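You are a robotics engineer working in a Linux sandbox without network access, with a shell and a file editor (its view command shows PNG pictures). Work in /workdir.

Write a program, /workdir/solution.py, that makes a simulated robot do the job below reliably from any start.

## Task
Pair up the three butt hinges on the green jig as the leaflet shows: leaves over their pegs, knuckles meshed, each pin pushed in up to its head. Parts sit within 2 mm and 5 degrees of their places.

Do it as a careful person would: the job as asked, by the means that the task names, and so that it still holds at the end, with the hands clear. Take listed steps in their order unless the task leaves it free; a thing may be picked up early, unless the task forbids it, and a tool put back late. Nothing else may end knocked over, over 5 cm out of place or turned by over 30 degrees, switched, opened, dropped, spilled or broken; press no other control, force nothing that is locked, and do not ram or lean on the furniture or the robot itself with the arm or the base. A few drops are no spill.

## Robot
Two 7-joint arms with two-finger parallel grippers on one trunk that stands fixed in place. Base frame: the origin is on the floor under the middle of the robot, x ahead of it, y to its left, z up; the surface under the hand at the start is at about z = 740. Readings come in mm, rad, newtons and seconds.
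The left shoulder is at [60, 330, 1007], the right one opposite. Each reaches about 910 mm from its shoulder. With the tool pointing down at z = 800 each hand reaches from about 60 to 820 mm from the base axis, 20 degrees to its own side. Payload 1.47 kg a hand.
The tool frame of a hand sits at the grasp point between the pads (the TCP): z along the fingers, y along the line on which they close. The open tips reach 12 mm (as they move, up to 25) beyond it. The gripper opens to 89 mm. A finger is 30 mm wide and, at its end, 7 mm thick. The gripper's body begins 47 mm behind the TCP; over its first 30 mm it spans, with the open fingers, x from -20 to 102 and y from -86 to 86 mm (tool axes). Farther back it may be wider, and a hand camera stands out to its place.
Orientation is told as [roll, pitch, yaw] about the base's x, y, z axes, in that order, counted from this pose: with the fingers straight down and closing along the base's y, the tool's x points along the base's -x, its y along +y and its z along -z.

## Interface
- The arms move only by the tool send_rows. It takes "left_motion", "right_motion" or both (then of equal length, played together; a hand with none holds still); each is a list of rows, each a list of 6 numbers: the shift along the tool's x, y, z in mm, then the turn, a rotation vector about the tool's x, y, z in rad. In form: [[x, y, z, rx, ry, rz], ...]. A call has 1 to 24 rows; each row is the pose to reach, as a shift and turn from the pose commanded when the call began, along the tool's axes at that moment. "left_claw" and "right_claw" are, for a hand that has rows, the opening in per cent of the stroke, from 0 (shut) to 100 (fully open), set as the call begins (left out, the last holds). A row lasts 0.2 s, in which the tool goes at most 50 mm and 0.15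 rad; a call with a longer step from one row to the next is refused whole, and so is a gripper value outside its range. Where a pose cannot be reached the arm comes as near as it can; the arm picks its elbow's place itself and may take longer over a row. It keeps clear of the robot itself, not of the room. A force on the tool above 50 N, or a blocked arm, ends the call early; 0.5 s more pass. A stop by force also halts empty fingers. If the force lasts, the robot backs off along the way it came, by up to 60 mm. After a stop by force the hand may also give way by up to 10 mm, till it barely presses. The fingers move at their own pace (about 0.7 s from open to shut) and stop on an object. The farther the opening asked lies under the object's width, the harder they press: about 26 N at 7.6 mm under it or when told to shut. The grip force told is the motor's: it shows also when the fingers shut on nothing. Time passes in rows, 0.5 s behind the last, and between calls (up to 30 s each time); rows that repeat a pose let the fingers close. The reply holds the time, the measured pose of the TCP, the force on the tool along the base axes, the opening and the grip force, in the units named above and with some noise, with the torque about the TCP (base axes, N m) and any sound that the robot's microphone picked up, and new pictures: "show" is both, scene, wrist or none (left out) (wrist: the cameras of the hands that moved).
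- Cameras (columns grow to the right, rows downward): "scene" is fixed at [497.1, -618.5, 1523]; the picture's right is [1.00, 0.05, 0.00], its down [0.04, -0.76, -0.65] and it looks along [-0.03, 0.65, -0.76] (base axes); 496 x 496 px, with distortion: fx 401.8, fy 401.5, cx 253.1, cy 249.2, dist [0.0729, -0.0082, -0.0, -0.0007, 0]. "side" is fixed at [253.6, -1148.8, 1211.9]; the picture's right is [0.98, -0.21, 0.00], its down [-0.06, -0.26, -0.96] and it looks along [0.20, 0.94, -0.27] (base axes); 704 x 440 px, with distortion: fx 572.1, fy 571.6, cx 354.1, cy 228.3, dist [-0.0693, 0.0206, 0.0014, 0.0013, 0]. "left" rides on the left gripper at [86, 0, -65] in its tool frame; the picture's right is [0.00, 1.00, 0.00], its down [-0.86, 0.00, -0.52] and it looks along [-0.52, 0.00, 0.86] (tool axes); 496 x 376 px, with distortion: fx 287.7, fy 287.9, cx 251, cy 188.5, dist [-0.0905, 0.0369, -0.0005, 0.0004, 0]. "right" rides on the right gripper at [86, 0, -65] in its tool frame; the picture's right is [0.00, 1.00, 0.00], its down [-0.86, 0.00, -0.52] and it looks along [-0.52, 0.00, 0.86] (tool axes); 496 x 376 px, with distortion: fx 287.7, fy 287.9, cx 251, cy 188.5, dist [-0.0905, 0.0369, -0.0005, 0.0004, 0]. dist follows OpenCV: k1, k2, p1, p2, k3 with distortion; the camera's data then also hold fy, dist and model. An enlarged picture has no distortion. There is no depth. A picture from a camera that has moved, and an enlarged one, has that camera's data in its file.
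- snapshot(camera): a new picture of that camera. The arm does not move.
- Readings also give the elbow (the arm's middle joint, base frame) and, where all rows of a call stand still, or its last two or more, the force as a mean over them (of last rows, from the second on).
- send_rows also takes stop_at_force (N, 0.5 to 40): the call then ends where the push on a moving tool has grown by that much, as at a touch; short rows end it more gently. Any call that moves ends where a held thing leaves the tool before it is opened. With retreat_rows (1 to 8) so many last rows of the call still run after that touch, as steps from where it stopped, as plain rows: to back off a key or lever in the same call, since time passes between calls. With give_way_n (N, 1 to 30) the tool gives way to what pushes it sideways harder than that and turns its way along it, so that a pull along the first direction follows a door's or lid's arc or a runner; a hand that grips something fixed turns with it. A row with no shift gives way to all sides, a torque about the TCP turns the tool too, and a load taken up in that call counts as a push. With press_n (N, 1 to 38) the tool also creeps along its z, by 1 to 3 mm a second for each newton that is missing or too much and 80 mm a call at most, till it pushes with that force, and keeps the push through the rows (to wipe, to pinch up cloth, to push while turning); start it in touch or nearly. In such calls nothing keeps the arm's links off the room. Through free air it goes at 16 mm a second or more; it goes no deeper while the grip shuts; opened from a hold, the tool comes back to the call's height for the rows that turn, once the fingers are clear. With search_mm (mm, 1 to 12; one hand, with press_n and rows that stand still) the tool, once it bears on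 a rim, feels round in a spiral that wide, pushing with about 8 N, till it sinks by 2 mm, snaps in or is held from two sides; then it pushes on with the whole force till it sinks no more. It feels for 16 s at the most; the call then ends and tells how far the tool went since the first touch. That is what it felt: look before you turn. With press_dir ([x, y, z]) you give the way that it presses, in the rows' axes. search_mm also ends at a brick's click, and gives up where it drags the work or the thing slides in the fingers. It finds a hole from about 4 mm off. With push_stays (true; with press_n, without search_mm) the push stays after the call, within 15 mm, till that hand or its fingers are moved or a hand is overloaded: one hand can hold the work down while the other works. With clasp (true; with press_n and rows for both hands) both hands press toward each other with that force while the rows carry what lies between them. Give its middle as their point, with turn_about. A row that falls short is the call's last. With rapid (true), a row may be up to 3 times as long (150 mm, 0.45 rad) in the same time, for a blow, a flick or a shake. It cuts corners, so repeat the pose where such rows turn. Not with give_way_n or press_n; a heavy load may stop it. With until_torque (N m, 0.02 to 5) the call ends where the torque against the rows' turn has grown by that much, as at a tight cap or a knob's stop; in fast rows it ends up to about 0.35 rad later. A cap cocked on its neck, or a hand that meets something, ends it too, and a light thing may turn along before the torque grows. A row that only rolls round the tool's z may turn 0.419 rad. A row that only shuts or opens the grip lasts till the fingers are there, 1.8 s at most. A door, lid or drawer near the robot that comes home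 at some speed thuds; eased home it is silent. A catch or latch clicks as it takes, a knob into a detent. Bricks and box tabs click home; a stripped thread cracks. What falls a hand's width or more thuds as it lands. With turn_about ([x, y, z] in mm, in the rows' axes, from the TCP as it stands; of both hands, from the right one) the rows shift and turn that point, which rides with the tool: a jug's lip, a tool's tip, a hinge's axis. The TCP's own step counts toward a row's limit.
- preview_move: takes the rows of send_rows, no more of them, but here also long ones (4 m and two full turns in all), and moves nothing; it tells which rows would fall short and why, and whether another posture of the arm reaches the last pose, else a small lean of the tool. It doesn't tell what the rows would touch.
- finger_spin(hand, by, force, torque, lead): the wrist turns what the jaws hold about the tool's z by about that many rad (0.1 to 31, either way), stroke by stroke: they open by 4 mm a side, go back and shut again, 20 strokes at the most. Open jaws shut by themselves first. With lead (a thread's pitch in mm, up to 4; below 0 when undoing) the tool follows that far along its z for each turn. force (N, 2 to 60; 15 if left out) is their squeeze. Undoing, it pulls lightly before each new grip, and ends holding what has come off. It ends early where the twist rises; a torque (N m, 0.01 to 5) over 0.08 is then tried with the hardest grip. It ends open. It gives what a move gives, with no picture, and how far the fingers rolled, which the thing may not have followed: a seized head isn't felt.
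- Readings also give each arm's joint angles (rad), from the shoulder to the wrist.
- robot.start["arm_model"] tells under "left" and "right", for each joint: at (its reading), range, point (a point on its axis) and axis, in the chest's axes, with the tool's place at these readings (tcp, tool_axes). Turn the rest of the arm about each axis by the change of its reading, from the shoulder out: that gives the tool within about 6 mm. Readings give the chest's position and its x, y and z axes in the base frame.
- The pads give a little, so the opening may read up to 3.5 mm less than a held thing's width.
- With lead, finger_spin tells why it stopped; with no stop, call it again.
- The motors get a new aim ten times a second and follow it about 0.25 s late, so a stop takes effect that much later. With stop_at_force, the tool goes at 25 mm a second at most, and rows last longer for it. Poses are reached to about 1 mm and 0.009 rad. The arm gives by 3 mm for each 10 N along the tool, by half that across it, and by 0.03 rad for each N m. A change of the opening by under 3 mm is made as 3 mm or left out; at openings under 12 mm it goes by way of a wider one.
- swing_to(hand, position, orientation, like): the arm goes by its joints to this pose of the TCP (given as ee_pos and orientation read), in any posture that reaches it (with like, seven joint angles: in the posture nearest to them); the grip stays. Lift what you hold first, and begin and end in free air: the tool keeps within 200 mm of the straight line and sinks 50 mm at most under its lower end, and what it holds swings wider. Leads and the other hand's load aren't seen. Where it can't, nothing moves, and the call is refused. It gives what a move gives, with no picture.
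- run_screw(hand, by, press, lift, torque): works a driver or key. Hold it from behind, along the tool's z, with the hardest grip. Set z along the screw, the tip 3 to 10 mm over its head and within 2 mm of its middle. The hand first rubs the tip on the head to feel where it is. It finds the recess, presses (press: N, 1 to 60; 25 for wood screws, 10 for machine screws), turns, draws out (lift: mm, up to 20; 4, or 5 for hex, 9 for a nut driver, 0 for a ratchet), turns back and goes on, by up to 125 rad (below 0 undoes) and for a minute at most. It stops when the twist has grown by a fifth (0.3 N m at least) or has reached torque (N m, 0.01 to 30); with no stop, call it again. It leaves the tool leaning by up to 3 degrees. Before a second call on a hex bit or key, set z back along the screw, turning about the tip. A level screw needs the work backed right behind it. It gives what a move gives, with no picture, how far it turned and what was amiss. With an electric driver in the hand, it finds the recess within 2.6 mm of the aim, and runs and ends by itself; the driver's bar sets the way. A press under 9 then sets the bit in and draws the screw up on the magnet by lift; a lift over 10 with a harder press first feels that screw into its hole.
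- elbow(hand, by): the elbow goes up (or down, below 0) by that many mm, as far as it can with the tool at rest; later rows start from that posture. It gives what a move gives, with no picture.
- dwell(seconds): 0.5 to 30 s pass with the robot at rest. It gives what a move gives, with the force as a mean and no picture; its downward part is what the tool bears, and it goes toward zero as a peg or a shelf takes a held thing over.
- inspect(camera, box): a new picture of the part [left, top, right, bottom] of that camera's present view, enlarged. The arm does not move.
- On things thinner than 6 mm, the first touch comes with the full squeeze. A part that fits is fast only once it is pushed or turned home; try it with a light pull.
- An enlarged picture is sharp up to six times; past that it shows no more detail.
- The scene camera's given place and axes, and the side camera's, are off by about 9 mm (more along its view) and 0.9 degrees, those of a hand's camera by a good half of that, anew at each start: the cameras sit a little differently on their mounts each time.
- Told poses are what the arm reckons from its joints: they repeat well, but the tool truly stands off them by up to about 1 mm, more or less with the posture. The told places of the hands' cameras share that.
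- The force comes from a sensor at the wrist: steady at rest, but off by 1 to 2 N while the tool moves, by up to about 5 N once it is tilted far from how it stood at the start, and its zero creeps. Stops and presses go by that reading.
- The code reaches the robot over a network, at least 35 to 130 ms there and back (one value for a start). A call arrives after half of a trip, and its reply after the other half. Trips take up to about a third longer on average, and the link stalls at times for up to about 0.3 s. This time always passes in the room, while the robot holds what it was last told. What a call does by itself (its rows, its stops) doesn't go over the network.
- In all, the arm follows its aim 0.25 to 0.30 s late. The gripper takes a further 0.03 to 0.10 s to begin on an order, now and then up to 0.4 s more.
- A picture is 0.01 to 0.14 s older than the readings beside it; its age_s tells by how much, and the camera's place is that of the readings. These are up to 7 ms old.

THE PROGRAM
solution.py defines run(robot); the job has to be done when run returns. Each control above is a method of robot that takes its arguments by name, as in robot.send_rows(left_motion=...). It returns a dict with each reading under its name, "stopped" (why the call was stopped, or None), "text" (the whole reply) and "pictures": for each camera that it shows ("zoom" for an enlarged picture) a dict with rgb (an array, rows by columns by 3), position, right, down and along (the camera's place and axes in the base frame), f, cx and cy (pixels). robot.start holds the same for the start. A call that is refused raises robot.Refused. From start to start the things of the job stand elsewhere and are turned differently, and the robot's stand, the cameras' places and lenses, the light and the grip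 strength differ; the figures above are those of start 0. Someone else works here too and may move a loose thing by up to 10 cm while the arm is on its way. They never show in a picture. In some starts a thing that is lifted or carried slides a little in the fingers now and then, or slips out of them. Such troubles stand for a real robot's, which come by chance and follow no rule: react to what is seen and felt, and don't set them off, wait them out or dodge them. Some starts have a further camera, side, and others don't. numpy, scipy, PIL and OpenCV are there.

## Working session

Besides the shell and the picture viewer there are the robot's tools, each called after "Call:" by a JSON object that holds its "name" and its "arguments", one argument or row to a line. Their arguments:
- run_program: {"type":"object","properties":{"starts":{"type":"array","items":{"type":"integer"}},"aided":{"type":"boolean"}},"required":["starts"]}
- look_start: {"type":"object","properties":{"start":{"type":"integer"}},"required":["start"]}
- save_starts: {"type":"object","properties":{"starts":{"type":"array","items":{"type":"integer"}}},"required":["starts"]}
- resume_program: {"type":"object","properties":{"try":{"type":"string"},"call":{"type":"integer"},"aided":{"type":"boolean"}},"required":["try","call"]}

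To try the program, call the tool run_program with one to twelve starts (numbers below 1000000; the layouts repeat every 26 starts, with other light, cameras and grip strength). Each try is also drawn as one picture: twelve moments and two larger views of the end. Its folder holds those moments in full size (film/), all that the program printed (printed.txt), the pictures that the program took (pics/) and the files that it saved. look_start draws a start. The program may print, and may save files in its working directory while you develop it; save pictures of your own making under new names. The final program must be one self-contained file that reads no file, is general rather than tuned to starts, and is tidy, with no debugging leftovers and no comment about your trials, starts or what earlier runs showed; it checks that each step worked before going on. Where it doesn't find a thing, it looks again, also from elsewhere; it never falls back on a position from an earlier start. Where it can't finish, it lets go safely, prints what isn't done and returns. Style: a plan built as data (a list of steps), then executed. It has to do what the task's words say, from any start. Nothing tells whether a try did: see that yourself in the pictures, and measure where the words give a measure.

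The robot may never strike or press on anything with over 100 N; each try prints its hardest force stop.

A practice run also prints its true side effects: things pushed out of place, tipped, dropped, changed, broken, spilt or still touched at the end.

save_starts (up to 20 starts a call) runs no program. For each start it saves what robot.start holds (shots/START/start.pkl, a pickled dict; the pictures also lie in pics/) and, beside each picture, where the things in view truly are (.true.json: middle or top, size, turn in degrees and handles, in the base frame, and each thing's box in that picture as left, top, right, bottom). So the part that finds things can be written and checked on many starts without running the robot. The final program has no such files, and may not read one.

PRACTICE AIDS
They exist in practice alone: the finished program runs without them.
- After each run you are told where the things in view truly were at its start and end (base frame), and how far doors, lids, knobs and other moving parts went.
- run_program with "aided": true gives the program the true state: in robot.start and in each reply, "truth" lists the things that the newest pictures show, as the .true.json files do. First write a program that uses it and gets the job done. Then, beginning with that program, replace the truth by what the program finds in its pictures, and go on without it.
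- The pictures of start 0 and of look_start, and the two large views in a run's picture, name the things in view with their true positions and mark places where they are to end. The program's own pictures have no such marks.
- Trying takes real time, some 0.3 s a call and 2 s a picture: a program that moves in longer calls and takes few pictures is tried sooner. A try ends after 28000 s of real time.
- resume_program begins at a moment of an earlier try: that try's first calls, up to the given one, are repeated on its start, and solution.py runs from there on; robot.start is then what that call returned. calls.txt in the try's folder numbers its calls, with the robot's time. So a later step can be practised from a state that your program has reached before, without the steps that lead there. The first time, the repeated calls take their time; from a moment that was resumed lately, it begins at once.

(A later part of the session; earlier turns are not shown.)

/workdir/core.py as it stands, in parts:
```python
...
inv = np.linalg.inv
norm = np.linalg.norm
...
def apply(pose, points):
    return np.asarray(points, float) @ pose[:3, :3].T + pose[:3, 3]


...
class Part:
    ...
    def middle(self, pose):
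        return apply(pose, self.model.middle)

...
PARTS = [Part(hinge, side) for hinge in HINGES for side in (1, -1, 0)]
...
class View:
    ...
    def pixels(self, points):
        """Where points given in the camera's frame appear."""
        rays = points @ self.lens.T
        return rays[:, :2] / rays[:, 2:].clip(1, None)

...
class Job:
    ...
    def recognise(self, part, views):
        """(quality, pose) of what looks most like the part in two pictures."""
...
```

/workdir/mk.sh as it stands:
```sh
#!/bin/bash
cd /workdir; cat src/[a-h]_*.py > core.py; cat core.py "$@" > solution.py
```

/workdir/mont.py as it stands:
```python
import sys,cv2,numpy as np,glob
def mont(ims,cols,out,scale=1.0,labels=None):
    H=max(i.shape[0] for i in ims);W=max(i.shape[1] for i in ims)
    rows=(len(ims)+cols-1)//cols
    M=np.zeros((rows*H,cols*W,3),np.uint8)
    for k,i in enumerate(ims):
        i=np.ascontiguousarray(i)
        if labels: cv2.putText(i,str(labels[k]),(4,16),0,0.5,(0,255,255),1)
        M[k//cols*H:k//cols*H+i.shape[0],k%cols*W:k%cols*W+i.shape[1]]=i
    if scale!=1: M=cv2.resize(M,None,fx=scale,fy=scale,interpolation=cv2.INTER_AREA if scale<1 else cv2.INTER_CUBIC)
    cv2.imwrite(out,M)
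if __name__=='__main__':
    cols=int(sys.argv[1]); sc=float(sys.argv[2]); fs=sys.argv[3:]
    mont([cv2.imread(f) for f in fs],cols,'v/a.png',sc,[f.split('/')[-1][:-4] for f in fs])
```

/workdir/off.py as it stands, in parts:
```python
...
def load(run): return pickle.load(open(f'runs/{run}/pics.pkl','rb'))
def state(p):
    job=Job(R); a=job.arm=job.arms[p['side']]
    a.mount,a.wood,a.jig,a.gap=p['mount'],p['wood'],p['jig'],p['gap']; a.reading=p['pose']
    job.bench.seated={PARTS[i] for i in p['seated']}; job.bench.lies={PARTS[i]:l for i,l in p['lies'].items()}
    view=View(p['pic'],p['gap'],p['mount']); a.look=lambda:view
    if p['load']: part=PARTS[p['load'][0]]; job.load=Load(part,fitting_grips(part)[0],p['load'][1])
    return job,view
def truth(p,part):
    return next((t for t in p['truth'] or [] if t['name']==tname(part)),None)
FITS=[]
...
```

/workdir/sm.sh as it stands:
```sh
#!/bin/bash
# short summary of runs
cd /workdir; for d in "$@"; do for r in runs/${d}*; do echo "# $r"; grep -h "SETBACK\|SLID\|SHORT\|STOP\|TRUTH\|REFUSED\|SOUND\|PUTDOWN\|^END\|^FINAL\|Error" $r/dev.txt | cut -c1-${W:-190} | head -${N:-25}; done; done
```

```bash
cd /workdir; N=60 W=170 ./sm.sh 035_start12 035_start6; ls runs/035_start2 | head -20; cat t11.py; cat off.py
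```

```text
# runs/035_start12
SETBACK INJECT mid steel three-knuckle leaf at [616. 253. 808.]
   SLIDE c46 lower_leaf steel three-knuckle leaf [  1.3  -4.8 -47.1] tilt 0 -> 20 at [617.0, 247.0, 762.0] gap 58.8
SETBACK c48 lay the steel three-knuckle leaf over its pegs : Setback it slipped out of the fingers
  PUTDOWN at (500 74 743 h0 p4 r4) yaw 0.00 lean 0.00 roll -0.00
SETBACK INJECT mid steel two-knuckle leaf at [543. -40. 808.]
   SLIDE c112 lower_leaf steel two-knuckle leaf [ 20.   -8.  -43.7] tilt 0 -> 20 at [564.0, -49.0, 764.0] gap 58.4
SETBACK c114 lay the steel two-knuckle leaf over its pegs : Setback it slipped out of the fingers
SETBACK c125 lay the steel two-knuckle leaf over its pegs : Setback it is not where it was
SETBACK c136 lay the steel two-knuckle leaf over its pegs : Setback it is not where it was
SETBACK c147 lay the steel two-knuckle leaf over its pegs : Setback it is not where it was
   TRUTH c210 steel button-head pin [647.0, 188.0, 780.0] -90.0 -> [655.0, 188.0, 780.0] -90.0 tilt 11
SETBACK INJECT mid brass three-knuckle leaf at [641. 149. 808.]
   SLIDE c234 lower_leaf brass three-knuckle leaf [  5.  -28.  -42.2] tilt 0 -> 133 at [646.0, 121.0, 767.0] gap 55.6
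SETBACK c236 lay the brass three-knuckle leaf over its pegs : Setback it slipped out of the fingers
SETBACK c243 lay the brass three-knuckle leaf over its pegs : Setback there is no room to grip it
SETBACK c249 lay the brass three-knuckle leaf over its pegs : Setback there is no room to grip it
SETBACK c264 lay the brass three-knuckle leaf over its pegs : Setback there is no room to grip it
SETBACK c312 lay the brass three-knuckle leaf over its pegs : Setback there is no room to grip it
   REFUSED swing_to it found no way there; nothing moved
   TRUTH c383 brass two-knuckle leaf [504.0, -177.0, 768.0] -94.0 -> [503.0, -177.0, 776.0] -94.0 tilt 0
   TRUTH c384 brass two-knuckle leaf [503.0, -177.0, 776.0] -94.0 -> [503.0, -177.0, 885.0] -94.0 tilt 0
   SLIDE c384 carry brass three-knuckle leaf [  -0.4    0.8 -109. ] tilt 133 -> 133 at [646.0, 121.0, 767.0] gap 41.2
   TRUTH c385 brass two-knuckle leaf [503.0, -177.0, 885.0] -94.0 -> [677.0, 104.0, 884.0] 88.0 tilt 0
   SLIDE c385 carry_over brass three-knuckle leaf [101.5 320.    0.6] tilt 133 -> 133 at [646.0, 121.0, 767.0] gap 41.2
   TRUTH c386 brass two-knuckle leaf [677.0, 104.0, 884.0] 88.0 -> [675.0, 104.0, 807.0] 88.0 tilt 0
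   SLIDE c386 carry brass three-knuckle leaf [ 1.8  0.1 77.7] tilt 133 -> 133 at [646.0, 121.0, 767.0] gap 41.2
SETBACK c387 lay the brass three-knuckle leaf over its pegs : Setback it is not clearly seen in the fingers
  PUTDOWN at (500 76 742 h0 p-3 r2) yaw -0.00 lean 0.40 roll -0.00
   TRUTH c389 brass two-knuckle leaf [675.0, 104.0, 807.0] 88.0 -> [519.0, 89.0, 808.0] 88.0 tilt 3
   SLIDE c389 carry_over brass three-knuckle leaf [157.9  13.1  -3.4] tilt 133 -> 133 at [646.0, 121.0, 767.0] gap 41.2
   TRUTH c390 brass two-knuckle leaf [519.0, 89.0, 808.0] 88.0 -> [519.0, 89.0, 766.0] 88.0 tilt 3
   SLIDE c390 carry brass three-knuckle leaf [ 0.5 -1.1 42.2] tilt 133 -> 133 at [646.0, 121.0, 767.0] gap 41.2
   TRUTH c391 brass two-knuckle leaf [519.0, 89.0, 766.0] 88.0 -> [519.0, 89.0, 747.0] 88.0 tilt 2
   SLIDE c391 carry brass three-knuckle leaf [-1.   1.3 19.6] tilt 133 -> 133 at [646.0, 121.0, 767.0] gap 41.2
SETBACK c405 lay the brass three-knuckle leaf over its pegs : Setback it is not where it was
SETBACK c421 lay the brass three-knuckle leaf over its pegs : Setback there is no room to grip it
END calls 422 t 892.6 cpu 740
FINAL 1.4 1.3 1.3 23.3 142.9 269.5 360.5 143.9 220.9
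# runs/035_start6
SETBACK INJECT over steel three-knuckle leaf at [715. 105. 808.]
   SLIDE c46 lower_leaf steel three-knuckle leaf [ -0.5  -3.3 -25.2] tilt 1 -> 14 at [714.0, 101.0, 784.0] gap 58.9
SETBACK c48 lay the steel three-knuckle leaf over its pegs : Setback it slipped out of the fingers
  PUTDOWN at (500 -16 740 h0 p-0 r3) yaw -1.57 lean 0.20 roll -0.00
SETBACK INJECT mid steel two-knuckle leaf at [653. -18. 808.]
   SLIDE c112 lower_leaf steel two-knuckle leaf [-34.9  11.2 -45. ] tilt 0 -> 20 at [618.0, -6.0, 763.0] gap 58.5
SETBACK c114 lay the steel two-knuckle leaf over its pegs : Setback it slipped out of the fingers
  PUTDOWN at (500 45 755 h-0 p-3 r172) yaw 3.14 lean -0.30 roll -0.00
   SLIDE c131 carry steel two-knuckle leaf [ -0.1 -33.8 -68.9] tilt 8 -> 3 at [503.0, 28.0, 747.0] gap 11.8
   STOP c131 send_rows stopped in row 8 (right hand): the held thing left the tool; the commanded pose is now the measured one
   SOUND ['heard: thud']
   c131 put_down r [475.   61.5 828.4] err [0.8 0.8 0.6|0 -0 3] F [0.3, -0.6, 0.2] gap 11.8 stopped in row 8 (right hand): the held thing left the tool; the commanded pos
SETBACK c132 lay the steel two-knuckle leaf over its pegs : Setback it slipped out of the fingers
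SETBACK INJECT mid steel pin at [635. -78. 808.]
   SLIDE c182 enter_pin steel button-head pin [  4.    0.1 -57. ] tilt 12 -> 12 at [640.0, -78.0, 751.0] gap 27.0
SETBACK c184 push the steel pin in up to its head : Setback it slipped out of the fingers
   TRUTH c221 steel button-head pin [697.0, 88.0, 780.0] -90.0 -> [705.0, 88.0, 780.0] -90.0 tilt 11
SETBACK INJECT over brass three-knuckle leaf at [708.   5. 808.]
   SLIDE c245 lower_leaf brass three-knuckle leaf [  0.   -1.1 -29. ] tilt 0 -> 0 at [708.0, 4.0, 780.0] gap 55.5
SETBACK c247 lay the brass three-knuckle leaf over its pegs : Setback it slipped out of the fingers
   SLIDE c274 carry_over brass two-knuckle leaf [-13.1  -6.1 -65.7] tilt 0 -> 0 at [608.0, -167.0, 746.0] gap 0.0
   STOP c274 swing_to stopped (right hand): the held thing left the tool; the commanded pose is now the measured one
SETBACK c275 lay the brass two-knuckle leaf over its pegs : Setback it slipped out of the fingers
SETBACK INJECT mid brass two-knuckle leaf at [ 635. -129.  807.]
   SLIDE c298 lower_leaf brass two-knuckle leaf [-14.3  12.  -61.7] tilt 0 -> 0 at [620.0, -117.0, 746.0] gap 55.1
SETBACK c300 lay the brass two-knuckle leaf over its pegs : Setback it slipped out of the fingers
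   TRUTH c362 brass button-head pin [691.0, -10.0, 780.0] -90.0 -> [698.0, -10.0, 780.0] -90.0 tilt 11
   TRUTH c363 brass button-head pin [698.0, -10.0, 780.0] -90.0 -> [702.0, -10.0, 780.0] -90.0 tilt 11
   SLIDE c384 carry black three-knuckle leaf [  0.1  -1.5 -41.1] tilt 1 -> 0 at [695.0, 322.0, 768.0] gap 0.0
   STOP c384 send_rows stopped in row 3 (left hand): the held thing left the tool; the commanded pose is now the measured one
   c384 lower_leaf l [693.6 326.7 827.9] err [-0.1 0.5 0.6|0 -0 2] F [0.0, -0.3, -0.1] gap 0.0 stopped in row 3 (left hand): the held thing left the tool; the commanded p
SETBACK c385 lay the black three-knuckle leaf over its pegs : Setback it slipped out of the fingers
SETBACK INJECT mid black three-knuckle leaf at [701.  -9. 809.]
   SLIDE c402 lower_leaf black three-knuckle leaf [  0.7  -7.1 -19.9] tilt 1 -> 24 at [702.0, -18.0, 789.0] gap 52.4
SETBACK c404 lay the black three-knuckle leaf over its pegs : Setback it slipped out of the fingers
  PUTDOWN at (499 -13 747 h0 p-7 r-5) yaw -1.52 lean 0.40 roll -0.00
SETBACK INJECT lined black two-knuckle leaf at [ 701. -122.  796.]
   SLIDE c471 lower_leaf black two-knuckle leaf [  0.9   1.  -15.9] tilt 0 -> 0 at [702.0, -121.0, 780.0] gap 52.4
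SETBACK c473 lay the black two-knuckle leaf over its pegs : Setback it slipped out of the fingers
   TRUTH c519 black button-head pin [686.0, -108.0, 780.0] -90.0 -> [692.0, -108.0, 780.0] -90.0 tilt 11
END calls 535 t 826.5 cpu 103
FINAL 0.5 0.5 0.7 0.9 0.8 0.7 1.0 1.1 1.1
calls.txt
dev.txt
f001.jpg
f002.jpg
f003.jpg
f004.jpg
f005.jpg
f006.jpg
f007.jpg
f008.jpg
f009.jpg
f010.jpg
f011.jpg
f012.jpg
f013.jpg
f014.jpg
f015.jpg
f016.jpg
f017.jpg
f018.jpg
from off import *
import sys
def pfmt(p): return '('+' '.join(f'{x:.0f}' for x in p[:3,3])+f' h{math.degrees(heading(p)):.0f} p{math.degrees(math.asin(p[2,0])):.0f} r{math.degrees(math.atan2(p[2,1],p[2,2])):.0f})'
# usage: t11.py run part call [call...]   (call of the second picture)
run=sys.argv[1]; part=PARTS[int(sys.argv[2])]; P=load(run); ims=[]
for c in map(int,sys.argv[3:]):
    i=max(k for k,p in enumerate(P) if p['call']<=c); job,v2=state(P[i]); _,v1=state(P[i-1])
    FITS.clear(); t0=time.time(); q,pose=job.recognise(part,[v1,v2]); t=truth(P[i],part)
    print(c,f'q {q:.2f}',pose is not None and (pfmt(pose),(np.array(t['centre'])-part.middle(pose)).round(1),round(math.degrees(math.acos(pose[2,2])))),t['tilt'],f'{len(FITS)} fits {time.time()-t0:.0f}s',' '.join(f"{100*np.mean([s.support for s in f[0][:2]]):.0f}" for f in FITS))
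    if pose is not None:
        for v in (v1,v2):
            s=[v.sight(part.model,lambda:pose)]+job.screens(v); im=draw(s,3)[0]
            u,w=(v.pixels(apply(inv(v.camera)@pose,part.model.middle[None]))[0]*3).astype(int); u=min(max(u,240),1248); w=min(max(w,240),888); ims.append(im[w-240:w+240,u-240:u+240])
if ims: mont(ims,4,'v/a.png',0.7)
import pickle,glob,time
from core import *
import core
from dbg import draw,tname
from mont import mont
np.set_printoptions(precision=2,suppress=True,linewidth=200)
class R: start=pickle.load(open('shots/0/start.pkl','rb'))
def fmt(v): return 'None' if v is None else '['+' '.join(f'{x:.1f}' for x in v[:3])+'|'+' '.join(f'{1000*x:.0f}' for x in v[3:])+']'
def load(run): return pickle.load(open(f'runs/{run}/pics.pkl','rb'))
def state(p):
    job=Job(R); a=job.arm=job.arms[p['side']]
    a.mount,a.wood,a.jig,a.gap=p['mount'],p['wood'],p['jig'],p['gap']; a.reading=p['pose']
    job.bench.seated={PARTS[i] for i in p['seated']}; job.bench.lies={PARTS[i]:l for i,l in p['lies'].items()}
    view=View(p['pic'],p['gap'],p['mount']); a.look=lambda:view
    if p['load']: part=PARTS[p['load'][0]]; job.load=Load(part,fitting_grips(part)[0],p['load'][1])
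    return job,view
def truth(p,part):
    return next((t for t in p['truth'] or [] if t['name']==tname(part)),None)
FITS=[]
_fit=core.fit
def fit(s,u,*a,**k):
    r=_fit(s,u,*a,**k); FITS.append((s,u)); return r
core.fit=fit
```

```bash
cd /workdir; grep -n "RECOG\|GRIP\|grasp\|SETBACK" runs/035_start2/dev.txt | sed -n 4,60p | cut -c1-200
```

```text
27:   c41 grasp l [533.9  76.7 785.7] err [0.6 0.1 0.2|1 2 -3] F [0.0, 0.1, 0.1] gap 54.7  
30:SETBACK INJECT mid steel three-knuckle leaf at [584.  86. 807.]
35:SETBACK c48 lay the steel three-knuckle leaf over its pegs : Setback it slipped out of the fingers
82:  RECOG c55 steel three-knuckle leaf q 0.80 (585 68 767 h12 p13 r5) truth-est [ 0.4 -0.8 -0.2] yaw 1 tilt 14
83:  GRIP left fitting_grip yaw 0.19 lean 0.58 roll -0.06 width 44 spare 10 ease 1.00
84:   f53 grasp [-0.3 0.0 -0.3|-2 5 1]  sup 0.67/1.0
85:   c60 grasp l [575.5  82.2 791.8] err [0.1 -1.1 0.5|3 4 3] F [-0.1, 0.1, 0.2] gap 54.7  
99:  RECOG c82 steel two-knuckle leaf q 0.91 (499 -302 761 h-34 p0 r-0) truth-est [-0.   0.6  0.5] yaw 0 tilt 0
100:  GRIP right fitting_grip yaw -0.60 lean 0.15 roll 0.14 width 44 spare 10 ease 1.00
101:   f68 grasp [-0.3 0.5 -0.1|-3 0 2]  sup 0.79/1.0
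102:   c87 grasp r [ 481.8 -312.6  784.7] err [-0.3 0.3 0.8|2 0 2] F [0.7, 0.7, 0.7] gap 54.7  
105:SETBACK INJECT mid steel two-knuckle leaf at [644.  24. 808.]
110:SETBACK c94 lay the steel two-knuckle leaf over its pegs : Setback it slipped out of the fingers
157:  RECOG c101 steel two-knuckle leaf q 0.53 (612 54 763 h175 p-8 r-157) truth-est [-0.9  3.  -1. ] yaw 168 tilt 40
184:  RECOG c110 steel two-knuckle leaf q 0.62 (612 54 763 h175 p-12 r-157) truth-est [-0.4  2.8 -0.8] yaw 168 tilt 40
185:  GRIP right fitting_grip None
186:  GRIP left fitting_grip None
187:  GRIP right righting_grip None
188:  GRIP left righting_grip None
189:  GRIP right any_grip yaw -2.78 lean 0.00 roll -0.76 width 3 spare 10 ease 1.00
190:   f140 grasp [0.0 -0.3 0.7|7 5 -2]  sup 0.36/0.7
191:SETBACK c114 lay the steel two-knuckle leaf over its pegs : Setback it is not where it was
232:  RECOG c121 steel two-knuckle leaf q 0.57 (614 50 752 h-6 p10 r-28) truth-est [-0.2  0.9 -1.7] yaw -11 tilt 40
266:  RECOG c130 steel two-knuckle leaf q 0.63 (612 54 763 h175 p-12 r-156) truth-est [-0.3  2.9 -0.7] yaw 168 tilt 40
267:  GRIP right fitting_grip None
268:  GRIP left fitting_grip None
269:  GRIP right righting_grip None
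270:  GRIP left righting_grip None
271:  GRIP right any_grip yaw -2.79 lean 0.00 roll -0.75 width 3 spare 10 ease 1.00
272:   f213 grasp [-0.0 -0.5 0.4|-2 4 -3]  sup 0.42/0.7
273:SETBACK c134 lay the steel two-knuckle leaf over its pegs : Setback it is not where it was
314:  RECOG c141 steel two-knuckle leaf q 0.67 (615 48 748 h-5 p13 r-33) truth-est [-0.7  1.7  1.6] yaw -12 tilt 40
315:  GRIP right fitting_grip None
316:  GRIP left fitting_grip None
317:  GRIP right righting_grip None
318:  GRIP left righting_grip None
319:  GRIP right any_grip yaw -2.90 lean 0.00 roll -0.60 width 3 spare 10 ease 1.00
320:   f253 grasp [0.1 -0.7 1.3|13 -15 5]  sup 0.70/0.6
321:   c146 grasp r [561.6  14.4 771.2] err [0.1 0.1 -0.2|-1 -3 5] F [-0.1, 0.0, 1.4] gap 12.5  
332:  RECOG c162 steel two-knuckle leaf q 0.92 (398 -39 740 h-76 p-0 r0) truth-est [-0.1  1.   0.4] yaw 1 tilt 0
333:  GRIP right fitting_grip yaw -1.32 lean 0.45 roll 0.04 width 44 spare 10 ease 1.00
334:   f258 grasp [-0.5 0.2 -0.6|-1 3 1]  sup 0.90/1.0
335:   c167 grasp r [377.9 -30.6 768.1] err [-0.1 -0.1 0.6|0 3 -1] F [1.7, 0.4, 1.2] gap 54.5  
342:SETBACK c173 lay the steel two-knuckle leaf over its pegs : Setback it slipped out of the fingers
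347:  RECOG c180 steel two-knuckle leaf q 0.37 (802 134 739 h90 p-0 r0) truth-est [-152.8 -116.    25.7] yaw 86 tilt 104
402:  RECOG c189 steel two-knuckle leaf q 0.56 (827 -125 742 h-92 p1 r3) truth-est [-145.6  142.    23.6] yaw -92 tilt 104
438:  RECOG c195 steel two-knuckle leaf q 0.54 (781 -124 744 h88 p1 r2) truth-est [-132.2  143.    21.8] yaw 88 tilt 104
493:  RECOG c201 steel two-knuckle leaf q 0.52 (826 -126 752 h88 p0 r172) truth-est [-145.6  143.8   27.7] yaw 88 tilt 104
496:  RECOG c208 steel two-knuckle leaf q 0.15 (663 89 774 h1 p-1 r-4) truth-est [  1.7 -55.6 -10. ] yaw 175 tilt 104
533:  RECOG c221 steel two-knuckle leaf q 0.51 (826 -132 746 h-92 p2 r3) truth-est [-144.4  148.9   19.7] yaw -92 tilt 104
562:  RECOG c233 steel two-knuckle leaf q 0.46 (537 -246 765 h146 p0 r156) truth-est [134.5 274.2  18.4] yaw 30 tilt 104
565:  RECOG c239 steel two-knuckle leaf q 0.00 False 
594:  RECOG c245 steel two-knuckle leaf q 0.52 (537 -242 742 h-34 p-0 r-0) truth-est [136.8 273.7  23.2] yaw -150 tilt 104
597:  RECOG c256 steel two-knuckle leaf q 0.38 (662 87 779 h1 p4 r-11) truth-est [  3.3 -54.5 -16.9] yaw 175 tilt 104
600:SETBACK c257 lay the steel two-knuckle leaf over its pegs : Setback the hand does not get there
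604:SETBACK c258 lay the steel two-knuckle leaf over its pegs : Setback the hand does not get there
609:  RECOG c264 steel two-knuckle leaf q 0.39 (665 87 775 h0 p1 r-7) truth-est [ -0.3 -54.2 -12. ] yaw 176 tilt 104
```

```bash
cd /workdir; grep -n "RECOG\|GRIP\|grasp\|SETBACK" runs/035_start12/dev.txt | sed -n 12,75p | cut -c1-180
```

```text
93:   c60 grasp l [661.4 272.5 778.7] err [-0.2 -0.0 -0.2|-4 4 3] F [-0.4, -1.0, -0.3] gap 54.0  
103:  RECOG c75 steel three-knuckle leaf q 0.83 (501 74 740 h0 p0 r0) truth-est [ 0.3 -1.   0.4] yaw -0 tilt 0
104:  GRIP left fitting_grip yaw 0.00 lean 0.25 roll -0.04 width 44 spare 10 ease 1.00
105:   f64 grasp [-0.6 0.3 -1.2|3 4 -3]  sup 0.65/1.0
106:   c80 grasp l [499.   91.5 765.7] err [0.1 0.3 -0.2|-1 3 -1] F [-0.2, -0.5, -0.5] gap 54.0  
120:  RECOG c102 steel two-knuckle leaf q 0.90 (506 -89 763 h-2 p-0 r-0) truth-est [ 0.4  0.3 -0.6] yaw -0 tilt 0
121:  GRIP right fitting_grip yaw -0.03 lean 0.65 roll 0.14 width 44 spare 10 ease 1.00
122:   f79 grasp [-0.0 0.0 -0.5|1 0 1]  sup 0.79/1.0
123:   c107 grasp r [ 489.1 -108.1  786.1] err [-0.6 -0.3 -0.5|1 -2 8] F [0.1, 0.1, -0.2] gap 54.5  
126:SETBACK INJECT mid steel two-knuckle leaf at [543. -40. 808.]
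131:SETBACK c114 lay the steel two-knuckle leaf over its pegs : Setback it slipped out of the fingers
165:  RECOG c121 steel two-knuckle leaf q 0.65 (558 -34 760 h-164 p15 r-178) truth-est [2.5 0.6 9.1] yaw 178 tilt 20
166:  GRIP right fitting_grip None
167:  GRIP left fitting_grip None
168:  GRIP right righting_grip yaw -2.82 lean -0.60 roll 0.17 width 44 spare 10 ease 1.00
169:   f112 grasp [0.3 -0.2 0.2|1 0 5]  sup 0.25/1.0
170:SETBACK c125 lay the steel two-knuckle leaf over its pegs : Setback it is not where it was
204:  RECOG c132 steel two-knuckle leaf q 0.76 (558 -33 761 h-164 p18 r178) truth-est [3.3 0.2 9.6] yaw 178 tilt 20
205:  GRIP right fitting_grip None
206:  GRIP left fitting_grip None
207:  GRIP right righting_grip yaw -2.83 lean -0.60 roll 0.09 width 44 spare 10 ease 1.00
208:   f145 grasp [0.4 -0.1 -0.6|-6 -8 5]  sup 0.33/1.0
209:SETBACK c136 lay the steel two-knuckle leaf over its pegs : Setback it is not where it was
243:  RECOG c143 steel two-knuckle leaf q 0.74 (558 -34 760 h-164 p18 r178) truth-est [ 3.4  0.4 10. ] yaw 178 tilt 20
244:  GRIP right fitting_grip None
245:  GRIP left fitting_grip None
246:  GRIP right righting_grip yaw -2.83 lean -0.60 roll 0.10 width 44 spare 10 ease 1.00
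247:   f178 grasp [0.5 -0.1 -0.6|-5 -4 6]  sup 0.26/1.0
248:SETBACK c147 lay the steel two-knuckle leaf over its pegs : Setback it is not where it was
282:  RECOG c154 steel two-knuckle leaf q 0.72 (558 -33 760 h16 p-18 r6) truth-est [ 0.1  0.  -0.2] yaw -2 tilt 20
283:  GRIP right fitting_grip yaw 0.20 lean 0.13 roll 0.23 width 44 spare 10 ease 1.00
284:   f211 grasp [-0.1 -0.2 0.6|-1 19 -4]  sup 0.75/1.0
285:   c159 grasp r [558.9 -56.1 786.3] err [-0.5 -0.4 0.3|-2 1 -1] F [-0.1, 0.0, -0.2] gap 54.7  
301:  RECOG c180 steel pin q 0.95 (596 -149 766 h25 p0 r0) truth-est [ 0.7 -0.2 -0.8] yaw -0 tilt 11
302:  GRIP right fitting_grip yaw 0.44 lean 0.75 roll -0.00 width 13 spare 10 ease 1.00
303:   f228 grasp [0.2 0.1 -0.3|0 2 -1]  sup 0.77/1.0
304:   c185 grasp r [ 581.5 -156.5  785.6] err [0.2 -0.4 0.6|2 -0 1] F [0.0, 0.0, 0.2] gap 23.2  
339:  RECOG c224 brass three-knuckle leaf q 0.89 (544 410 761 h17 p-0 r-0) truth-est [ 0.1 -0.6  0.8] yaw 0 tilt 0
340:  GRIP left fitting_grip yaw 0.29 lean 0.25 roll -0.14 width 41 spare 10 ease 1.00
341:   f259 grasp [-0.3 -0.1 -0.0|-1 0 1]  sup 0.78/1.0
342:   c229 grasp l [537.7 425.7 784.8] err [0.3 -0.2 -0.2|2 -1 -5] F [-0.4, -0.3, -0.2] gap 51.7  
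345:SETBACK INJECT mid brass three-knuckle leaf at [641. 149. 808.]
350:SETBACK c236 lay the brass three-knuckle leaf over its pegs : Setback it slipped out of the fingers
380:  RECOG c243 brass three-knuckle leaf q 0.90 (646 136 758 h-1 p0 r132) truth-est [ 0.3 -1.1  1.9] yaw -179 tilt 133
381:  GRIP left fitting_grip None
382:  GRIP right fitting_grip None
383:  GRIP left righting_grip None
384:  GRIP right righting_grip None
385:  GRIP left any_grip None
386:  GRIP right any_grip None
387:SETBACK c243 lay the brass three-knuckle leaf over its pegs : Setback there is no room to grip it
417:  RECOG c249 brass three-knuckle leaf q 0.86 (646 137 759 h-0 p0 r133) truth-est [ 0.2 -1.4  1.9] yaw -180 tilt 133
418:  GRIP left fitting_grip None
419:  GRIP right fitting_grip None
420:  GRIP left righting_grip None
421:  GRIP right righting_grip None
422:  GRIP left any_grip None
423:  GRIP right any_grip None
424:SETBACK c249 lay the brass three-knuckle leaf over its pegs : Setback there is no room to grip it
478:  RECOG c255 brass three-knuckle leaf q 0.51 (646 135 759 h179 p-1 r41) truth-est [ 0.2 -6.8 -5.5] yaw 1 tilt 133
495:  RECOG c264 brass three-knuckle leaf q 0.89 (646 136 758 h-0 p1 r132) truth-est [ 0.2 -1.2  2.3] yaw -180 tilt 133
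496:  GRIP left fitting_grip None
497:  GRIP right fitting_grip None
498:  GRIP left righting_grip None
```

```bash
cd /workdir; cat > t12.py <<'EOF'
from off import *
import sys
# usage: t12.py run:part:call ...   crops round the truth
ims=[]
for a in sys.argv[1:]:
    run,k,c=a.split(':'); P=load(run); part=PARTS[int(k)]; c=int(c)
    i=max(k for k,p in enumerate(P) if p['call']<=c)
    for p in P[i-1:i+1]:
        job,v=state(p); t=truth(p,part)
        im=cv2.resize(v.image[...,::-1].astype('uint8'),None,fx=2,fy=2,interpolation=cv2.INTER_CUBIC)
        u,w=(v.pixels(apply(inv(v.camera),np.array(t['centre'])[None]))[0]*2).astype(int); u=min(max(u,200),792); w=min(max(w,200),552); ims.append(im[w-200:w+200,u-200:u+200])
mont(ims,4,'v/a.png',0.8)
EOF
python t12.py 035_start2:1:101 035_start2:1:180 035_start12:1:132 035_start12:3:243 035_start4:3:196 
```

```text
(no output)
```

View /workdir/v/a.png

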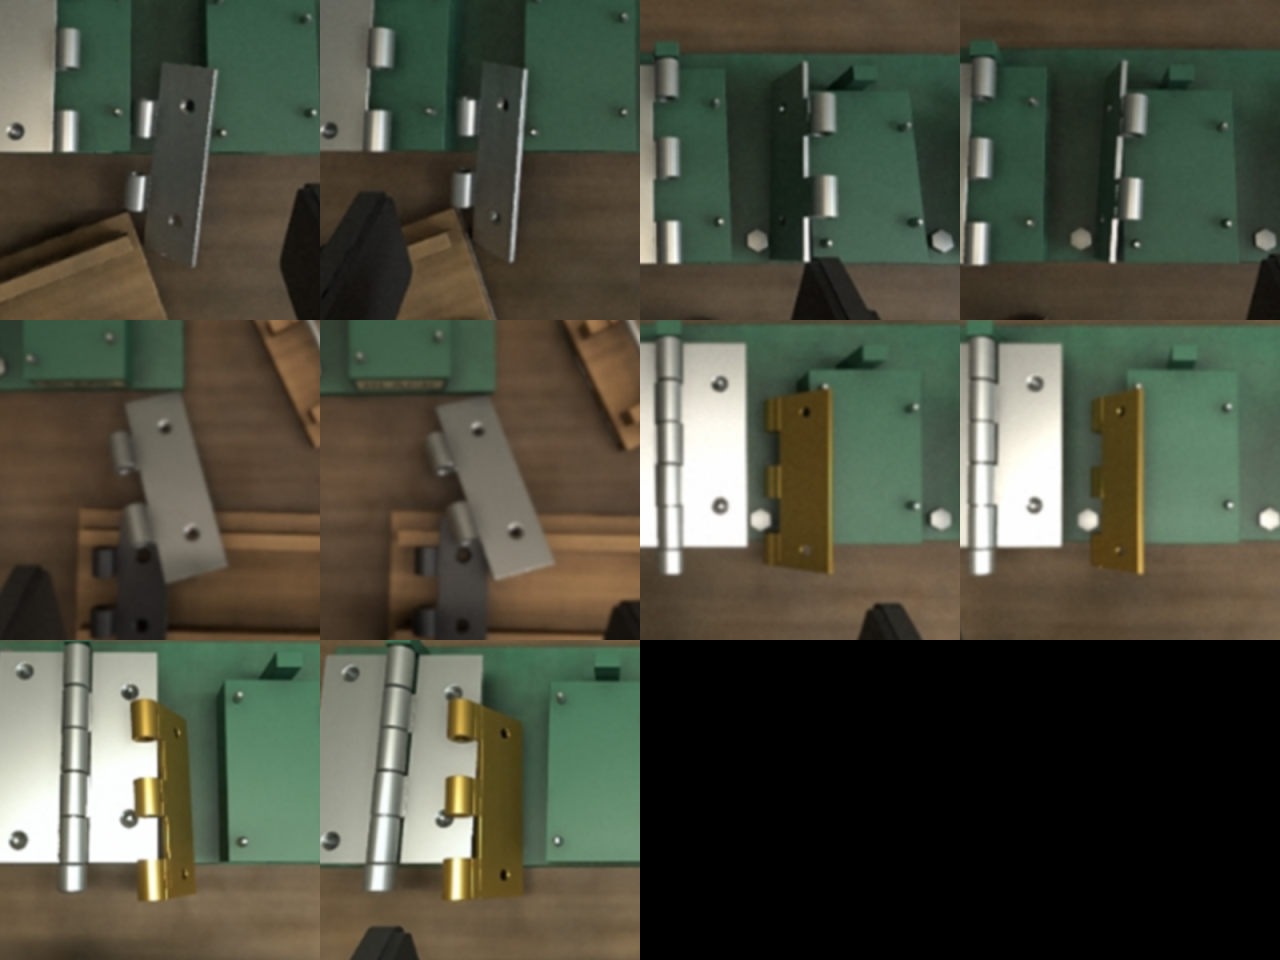

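```bash
cd /workdir; cat > ds.py <<'EOF'
# collect picture pairs of examine calls with the truth
from off import *
import re,os
D=[]
for f in sorted(glob.glob('runs/*/pics.pkl')):
    run=f.split('/')[1]
    if int(run[:3])<20 or not os.path.exists(f'runs/{run}/dev.txt'): continue
    P=load(run); seen=[]
    for m in re.finditer(r'RECOG c(\d+) (\w+ [\w-]+(?: leaf)?) q',open(f'runs/{run}/dev.txt').read()):
        c=int(m[1]); part=next(p for p in PARTS if str(p)==m[2])
        i=max(k for k,p in enumerate(P) if p['call']<=c)
        if i<1 or 'seated' not in P[i]: continue
        t=truth(P[i],part) or truth(P[i-1],part)
        _,v=state(P[i]); _,v0=state(P[i-1])
        spot=np.mean([apply(x.camera,(0,0,230)) for x in (v,v0)],axis=0)
        d=None if t is None else norm((np.array(t['centre'])-spot)[:2])
        plain=t is not None and abs(t['centre'][2]-(766.5 if part.is_pin else 768))<2.1 and t['tilt'] in ((10,11,12) if part.is_pin else (0,1))
        kind='absent' if d is None or d>130 else 'far' if d>65 else 'plain' if plain else 'odd'
        D.append(dict(run=run,call=c,part=PARTS.index(part),pics=P[i-1:i+1],truth=t,kind=kind))
print(Counter(d['kind'] for d in D))
keep=[d for d in D if d['kind']!='plain']+[d for d in D if d['kind']=='plain'][::4]
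pickle.dump(keep,open('ds.pkl','wb'))
for d in keep:
    if d['kind']=='odd': print(d['run'][:3]+d['run'][9:],d['call'],d['part'],d['truth']['centre'],d['truth']['tilt'],end=' | ')
EOF
python ds.py; ls -la ds.pkl
```

```text
Counter({'odd': 200, 'plain': 159, 'absent': 117, 'far': 38})
0230 84 1 [664.0, 114.0, 787.0] 9 | 0232 242 6 [652.0, -95.0, 780.0] 0 | 0232 248 6 [652.0, -95.0, 780.0] 0 | 0232 252 6 [652.0, -95.0, 780.0] 0 | 0232 256 6 [652.0, -95.0, 780.0] 0 | 0232 264 6 [652.0, -95.0, 780.0] 0 | 0232 270 6 [652.0, -95.0, 780.0] 0 | 0232 334 6 [652.0, -95.0, 780.0] 0 | 0232 338 6 [652.0, -95.0, 780.0] 0 | 0232 342 6 [652.0, -95.0, 780.0] 0 | 0232 350 6 [652.0, -95.0, 780.0] 0 | 0232 607 6 [652.0, -95.0, 780.0] 0 | 0232 611 6 [652.0, -95.0, 780.0] 0 | 0232 617 6 [652.0, -95.0, 780.0] 0 | 0232 623 6 [652.0, -95.0, 780.0] 0 | 0237 67 1 [600.0, -109.0, 770.0] 5 | 0237 71 1 [600.0, -109.0, 770.0] 5 | 0237 260 7 [625.0, 56.0, 746.0] 0 | 0244 255 6 [702.0, -145.0, 780.0] 0 | 0246 255 6 [702.0, -95.0, 780.0] 0 | 0246 264 6 [702.0, -95.0, 780.0] 0 | 0293 205 5 [698.0, -208.0, 768.0] 79 | 0299 298 8 [741.0, -294.0, 765.0] 28 | 0300 61 0 [472.0, 125.0, 751.0] 6 | 0300 204 4 [658.0, 25.0, 780.0] 0 | 0300 233 5 [579.0, -2.0, 750.0] 56 | 0300 295 6 [472.0, 130.0, 746.0] 0 | 0300 315 6 [500.0, 12.0, 746.0] 0 | 0300 367 7 [625.0, -160.0, 748.0] 145 | 0300 379 7 [626.0, -159.0, 748.0] 145 | 0300 391 7 [627.0, -159.0, 748.0] 145 | 0300 400 7 [627.0, -159.0, 748.0] 145 | 0300 412 7 [629.0, -159.0, 748.0] 145 | 0300 424 7 [629.0, -159.0, 748.0] 145 | 0300 436 7 [629.0, -159.0, 748.0] 145 | 0300 448 7 [629.0, -159.0, 748.0] 145 | 0300 457 7 [629.0, -159.0, 748.0] 145 | 03011 55 0 [545.0, 86.0, 746.0] 0 | 03011 127 2 [588.0, -72.0, 751.0] 14 | 03011 190 3 [563.0, 116.0, 746.0] 0 | 03011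 206 3 [563.0, 105.0, 746.0] 0 | 03011 252 4 [463.0, -227.0, 763.0] 21 | 03011 371 7 [652.0, -121.0, 780.0] 0 | 03011 407 8 [557.0, -107.0, 745.0] 9 | 03012 55 0 [657.0, 270.0, 758.0] 15 | 03012 104 1 [664.0, 172.0, 780.0] 0 | 03012 177 3 [559.0, 373.0, 771.0] 7 | 03012 226 4 [658.0, 76.0, 780.0] 0 | 03012 325 7 [590.0, -68.0, 746.0] 179 | 03012 334 7 [590.0, -68.0, 746.0] 179 | 03012 417 7 [590.0, -68.0, 746.0] 179 | 03012 426 7 [590.0, -68.0, 746.0] 179 | 03012 508 7 [590.0, -68.0, 746.0] 179 | 03012 517 7 [590.0, -68.0, 746.0] 179 | 03012 585 7 [590.0, -68.0, 746.0] 179 | 03012 594 7 [590.0, -68.0, 746.0] 179 | 03012 606 7 [590.0, -68.0, 746.0] 179 | 03012 618 7 [590.0, -68.0, 746.0] 179 | 03012 627 7 [590.0, -68.0, 746.0] 179 | 03012 716 7 [590.0, -68.0, 746.0] 179 | 03012 725 7 [590.0, -68.0, 746.0] 179 | 03012 731 7 [590.0, -68.0, 746.0] 179 | 03012 737 7 [590.0, -68.0, 746.0] 179 | 0307 55 0 [635.0, 209.0, 759.0] 28 | 0307 61 0 [635.0, 209.0, 759.0] 28 | 0307 67 0 [635.0, 209.0, 759.0] 28 | 0307 73 0 [635.0, 209.0, 759.0] 28 | 0307 79 0 [635.0, 209.0, 759.0] 28 | 0307 85 0 [635.0, 209.0, 759.0] 28 | 0307 91 0 [635.0, 209.0, 759.0] 28 | 0307 97 0 [635.0, 209.0, 759.0] 28 | 0310 13 7 [625.0, -160.0, 748.0] 145 | 0310 34 7 [496.0, 7.0, 746.0] 0 | 0310 51 7 [573.0, -19.0, 746.0] 0 | 0310 57 7 [573.0, -19.0, 746.0] 0 | 0327 8 0 [635.0, 209.0, 759.0] 28 | 0327 14 0 [635.0, 209.0, 759.0] 28 | 0327 35 0 [470.0, 0.0, 746.0] 0 | 0327 55 0 [470.0, 1.0, 746.0] 0 | 0327 75 0 [470.0, 0.0, 746.0] 0 | 0327 95 0 [470.0, 0.0, 746.0] 0 | 03312 7 7 [576.0, -17.0, 742.0] 164 | 03312 13 7 [576.0, -17.0, 742.0] 164 | 03312 25 7 [576.0, -17.0, 742.0] 164 | 03312 37 7 [576.0, -17.0, 742.0] 164 | 03312 49 7 [576.0, -17.0, 742.0] 164 | 03312 61 7 [576.0, -17.0, 742.0] 164 | 03312 73 7 [576.0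, -17.0, 742.0] 164 | 03312 85 7 [576.0, -17.0, 742.0] 164 | 03312 97 7 [576.0, -17.0, 742.0] 164 | 03412 7 7 [576.0, -17.0, 742.0] 164 | 03412 13 7 [576.0, -17.0, 742.0] 164 | 03412 34 7 [500.0, 88.0, 742.0] 164 | 03412 54 7 [501.0, 88.0, 742.0] 164 | 03412 74 7 [501.0, 88.0, 742.0] 164 | 03412 94 7 [500.0, 87.0, 742.0] 164 | 03412 114 7 [499.0, 87.0, 742.0] 164 | 03412 134 7 [500.0, 85.0, 742.0] 164 | 03412 154 7 [501.0, 90.0, 742.0] 164 | 03412 174 7 [501.0, 87.0, 742.0] 164 | 03412 194 7 [499.0, 87.0, 742.0] 164 | 03412 214 7 [500.0, 86.0, 742.0] 164 | 03412 234 7 [501.0, 89.0, 742.0] 164 | 03412 254 7 [500.0, 89.0, 742.0] 164 | 03412 274 7 [501.0, 91.0, 742.0] 164 | 03412 294 7 [499.0, 88.0, 742.0] 164 | 03412 314 7 [498.0, 92.0, 742.0] 164 | 03412 326 7 [498.0, 92.0, 742.0] 164 | 03412 346 7 [499.0, 87.0, 742.0] 164 | 03412 366 7 [500.0, 89.0, 742.0] 164 | 03412 386 7 [500.0, 90.0, 742.0] 164 | 03412 406 7 [499.0, 88.0, 742.0] 164 | 03412 426 7 [500.0, 89.0, 742.0] 164 | 03412 446 7 [501.0, 89.0, 742.0] 164 | 03412 466 7 [502.0, 89.0, 742.0] 164 | 03412 486 7 [500.0, 89.0, 742.0] 164 | 03412 506 7 [500.0, 90.0, 742.0] 164 | 03412 526 7 [501.0, 88.0, 742.0] 164 | 03412 546 7 [501.0, 88.0, 742.0] 164 | 03412 566 7 [502.0, 90.0, 742.0] 164 | 03412 586 7 [501.0, 87.0, 742.0] 164 | 03412 606 7 [500.0, 91.0, 742.0] 164 | 03412 626 7 [502.0, 86.0, 742.0] 164 | 03412 646 7 [499.0, 89.0, 742.0] 164 | 03412 666 7 [501.0, 88.0, 742.0] 164 | 03412 686 7 [500.0, 90.0, 742.0] 164 | 03412 706 7 [501.0, 89.0, 742.0] 164 | 03512 55 0 [617.0, 247.0, 762.0] 20 | 03512 75 0 [501.0, 89.0, 746.0] 0 | 03512 121 1 [564.0, -49.0, 764.0] 20 | 03512 132 1 [564.0, -49.0, 764.0] 20 | 03512 143 1 [564.0, -49.0, 764.0] 20 | 03512 154 1 [564.0, -49.0, 764.0] 20 | 03512 243 3 [646.0, 121.0, 767.0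] 133 | 03512 249 3 [646.0, 121.0, 767.0] 133 | 03512 255 3 [646.0, 121.0, 767.0] 133 | 03512 264 3 [646.0, 121.0, 767.0] 133 | 03512 270 3 [646.0, 121.0, 767.0] 133 | 03512 279 3 [646.0, 121.0, 767.0] 133 | 03512 285 3 [646.0, 121.0, 767.0] 133 | 03512 291 3 [646.0, 121.0, 767.0] 133 | 03512 297 3 [646.0, 121.0, 767.0] 133 | 03512 312 3 [646.0, 121.0, 767.0] 133 | 03512 318 3 [646.0, 121.0, 767.0] 133 | 03512 327 3 [646.0, 121.0, 767.0] 133 | 03512 333 3 [646.0, 121.0, 767.0] 133 | 03512 339 3 [646.0, 121.0, 767.0] 133 | 03512 354 3 [646.0, 121.0, 767.0] 133 | 03512 421 3 [646.0, 121.0, 767.0] 133 | 0352 55 0 [581.0, 82.0, 774.0] 14 | 0352 101 1 [610.0, 40.0, 763.0] 40 | 0352 110 1 [610.0, 40.0, 763.0] 40 | 0352 121 1 [610.0, 40.0, 763.0] 40 | 0352 130 1 [610.0, 40.0, 763.0] 40 | 0352 141 1 [610.0, 40.0, 763.0] 40 | 0352 162 1 [382.0, -42.0, 746.0] 0 | 0352 180 1 [665.0, 18.0, 771.0] 104 | 0352 264 1 [665.0, 18.0, 771.0] 104 | 0352 347 1 [665.0, 18.0, 771.0] 104 | 0354 55 0 [617.0, 48.0, 763.0] 21 | 0354 104 1 [714.0, 22.0, 780.0] 0 | 0354 133 2 [621.0, -53.0, 763.0] 25 | 0354 196 3 [693.0, -2.0, 770.0] 120 | 0354 205 3 [693.0, -2.0, 770.0] 120 | 0354 211 3 [693.0, -2.0, 770.0] 120 | 0354 217 3 [693.0, -2.0, 770.0] 120 | 0354 238 3 [693.0, -2.0, 770.0] 120 | 0354 282 3 [693.0, -2.0, 770.0] 120 | 0354 330 3 [693.0, -2.0, 770.0] 120 | 0354 339 3 [693.0, -2.0, 770.0] 120 | 0354 373 3 [693.0, -2.0, 770.0] 120 | 0354 379 3 [693.0, -2.0, 770.0] 120 | 0354 385 3 [693.0, -2.0, 770.0] 120 | 0354 394 3 [693.0, -2.0, 770.0] 120 | 0354 400 3 [693.0, -2.0, 770.0] 120 | 0354 412 3 [693.0, -2.0, 770.0] 120 | 0354 444 3 [693.0, -2.0, 770.0] 120 | 0354 471 3 [693.0, -2.0, 770.0] 120 | 0354 480 3 [693.0, -2.0, 770.0] 120 | 0354 498 3 [693.0, -2.0, 770.0] 120 | 0354 556 3 [693.0, -2.0, 770.0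] 120 | 0354 584 3 [693.0, -2.0, 770.0] 120 | 0354 596 3 [693.0, -2.0, 770.0] 120 | 0354 634 3 [693.0, -2.0, 770.0] 120 | 0354 643 3 [693.0, -2.0, 770.0] 120 | 0354 685 3 [693.0, -2.0, 770.0] 120 | 0354 691 3 [693.0, -2.0, 770.0] 120 | 0356 55 0 [714.0, 101.0, 784.0] 14 | 0356 75 0 [500.0, 0.0, 746.0] 0 | 0356 121 1 [618.0, -6.0, 763.0] 20 | 0356 139 1 [503.0, 27.0, 746.0] 0 | 0356 145 1 [503.0, 27.0, 746.0] 0 | 0356 191 2 [640.0, -78.0, 751.0] 12 | 0356 254 3 [708.0, 4.0, 780.0] 0 | 0356 282 4 [608.0, -167.0, 746.0] 0 | 0356 288 4 [608.0, -167.0, 746.0] 0 | 0356 307 4 [620.0, -117.0, 746.0] 0 | 0356 411 6 [702.0, -18.0, 789.0] 24 | 0356 431 6 [498.0, -1.0, 746.0] 0 | 0356 480 7 [702.0, -121.0, 780.0] 0 | -rw-r--r-- 1 agent agent 444473422 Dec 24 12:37 ds.pkl
```

```bash
cd /workdir; cat > ds2.py <<'EOF'
from off import *
D=pickle.load(open('ds.pkl','rb')); n=Counter(); keep=[]
for d in D:
    if d['kind']=='odd':
        key=d['run'][4:],d['part'],d['truth']['tilt'],tuple(np.round(np.array(d['truth']['centre'][:2])/25)); n[key]+=1
        if n[key]<=(1 if d['truth']['tilt']<2 else 3): keep.append(d)
    else:
        n[d['kind']]+=1
        if n[d['kind']]%{'absent':4,'far':4,'plain':2}[d['kind']]==0: keep.append(d)
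print(Counter(d['kind'] for d in keep)); pickle.dump(keep,open('ds.pkl','wb'))
EOF
python ds2.py; cat > t13.py <<'EOF'
# evaluate recognise on the data set: t13.py kinds [half]
from off import *
import sys,multiprocessing as mp
cv2.setNumThreads(1)
D=[d for d in pickle.load(open('ds.pkl','rb')) if d['kind'] in sys.argv[1].split(',')]
if len(sys.argv)>2: D=[d for d in D if eval(sys.argv[2])]
def one(i):
    d=D[i]; part=PARTS[d['part']]; job,v2=state(d['pics'][1]); _,v1=state(d['pics'][0]); FITS.clear(); t0=time.process_time()
    job.bench.handled={part}|job.bench.seated; job.bench.racks={p:l for p,l in job.bench.lies.items() if p not in job.bench.handled}
    q,pose=job.recognise(part,[v1,v2]); t=d['truth']; good=False; e=None
    if pose is not None and t:
        e=np.array(t['centre'])-part.middle(pose); tilt=math.degrees(math.acos(pose[2,2]))
        good=norm(e[:2])<(3.5 if part.is_pin or t['tilt']<30 else 8) and abs(e[2])<6 and (part.is_pin or abs(tilt-t['tilt'])<8)
    res=('ok' if good else 'WRONG') if q>0.6 else ('weak' if good else 'none')
    return res,d['kind'],f"{d['run']}:{d['part']}:{d['call']} {d['kind']} {res} q {q:.2f} tilt {t and t['tilt']} "+(f"got {tilt:.0f} e {e.round()}" if e is not None else '')+f" {len(FITS)} fits",time.process_time()-t0,q
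with mp.Pool(2) as p: R=p.map(one,range(len(D)),1)
for r in R:
    if (r[1] in('odd','plain') and (r[0]!='ok' or r[4]<0.7)) or (r[1] in('absent','far') and (r[0]=='WRONG' or (r[0]=='none' and r[4]>0.55))): print(r[2])
print(sorted(Counter((r[1],r[0]) for r in R).items()),'time',{k:round(np.mean([r[3] for r in R if r[1]==k]),1) for k in set(r[1] for r in R)})
EOF
./mk.sh; export OMP_NUM_THREADS=1 OPENBLAS_NUM_THREADS=1; time python t13.py odd,plain,absent,far
```

```text
Counter({'odd': 79, 'absent': 29, 'plain': 20, 'far': 9})
030_start0:0:36 far WRONG q 0.76 tilt 0 got 169 e [0. 0. 6.] 52 fits
030_start0:6:295 odd WRONG q 0.79 tilt 0 got 178 e [ 1. -0.  2.] 46 fits
030_start12:7:334 odd none q 0.43 tilt 179 got 14 e [  2.   1. -23.] 19 fits
035_start12:0:55 odd ok q 0.68 tilt 20 got 19 e [ 0. -1.  1.] 51 fits
035_start12:1:121 odd WRONG q 0.65 tilt 20 got 165 e [3. 1. 9.] 32 fits
035_start12:1:132 odd WRONG q 0.76 tilt 20 got 162 e [ 3.  0. 10.] 32 fits
035_start12:1:143 odd WRONG q 0.74 tilt 20 got 162 e [ 3.  0. 10.] 32 fits
035_start12:3:255 odd none q 0.51 tilt 133 got 41 e [ 0. -7. -6.] 52 fits
035_start12:3:401 absent WRONG q 0.61 tilt 133 got 180 e [127.  19.  30.] 46 fits
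035_start2:1:101 odd none q 0.53 tilt 40 got 155 e [-1.  3. -1.] 45 fits
035_start2:1:110 odd WRONG q 0.62 tilt 40 got 154 e [-0.  3. -1.] 26 fits
035_start2:1:121 odd none q 0.57 tilt 40 got 30 e [-0.  1. -2.] 39 fits
035_start2:1:180 odd none q 0.37 tilt 104 got 0 e [-153. -116.   26.] 3 fits
035_start2:1:264 odd none q 0.39 tilt 104 got 7 e [ -0. -54. -12.] 3 fits
035_start2:1:347 odd none q 0.31 tilt 104 got 0 e [-153. -117.   26.] 3 fits
035_start2:1:362 absent none q 0.58 tilt 104 got 0 e [-132.  145.   24.] 35 fits
035_start4:3:196 odd none q 0.36 tilt 120 got 158 e [16. 10.  9.] 41 fits
035_start4:3:205 odd none q 0.42 tilt 120 got 156 e [-1.  9. -2.] 28 fits
035_start4:3:211 odd none q 0.38 tilt 120 got 174 e [ -0.  12. -16.] 34 fits
035_start4:3:253 absent WRONG q 0.62 tilt 120 got 0 e [265. 310.   3.] 40 fits
035_start4:3:345 far none q 0.59 tilt 120 got 175 e [-51.  45. -10.] 41 fits
035_start4:3:418 far WRONG q 0.63 tilt 120 got 175 e [-51.  44. -10.] 53 fits
035_start4:3:526 far none q 0.59 tilt 120 got 175 e [-51.  45. -11.] 41 fits
035_start4:3:565 far none q 0.55 tilt 120 got 13 e [-50.  45. -15.] 27 fits
035_start4:3:613 far none q 0.58 tilt 120 got 175 e [-51.  45. -10.] 41 fits
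035_start4:3:659 far WRONG q 0.62 tilt 120 got 175 e [-51.  45. -10.] 41 fits
035_start6:1:121 odd WRONG q 0.80 tilt 20 got 160 e [-4.  0.  9.] 45 fits
[(('absent', 'WRONG'), 2), (('absent', 'none'), 27), (('far', 'WRONG'), 3), (('far', 'none'), 5), (('far', 'ok'), 1), (('odd', 'WRONG'), 6), (('odd', 'none'), 10), (('odd', 'ok'), 63), (('plain', 'ok'), 20)] time {'odd': np.float64(2.5), 'absent': np.float64(2.1), 'far': np.float64(4.9), 'plain': np.float64(0.4)}
real	2m37.650s
user	5m12.208s
sys	0m0.196s
```

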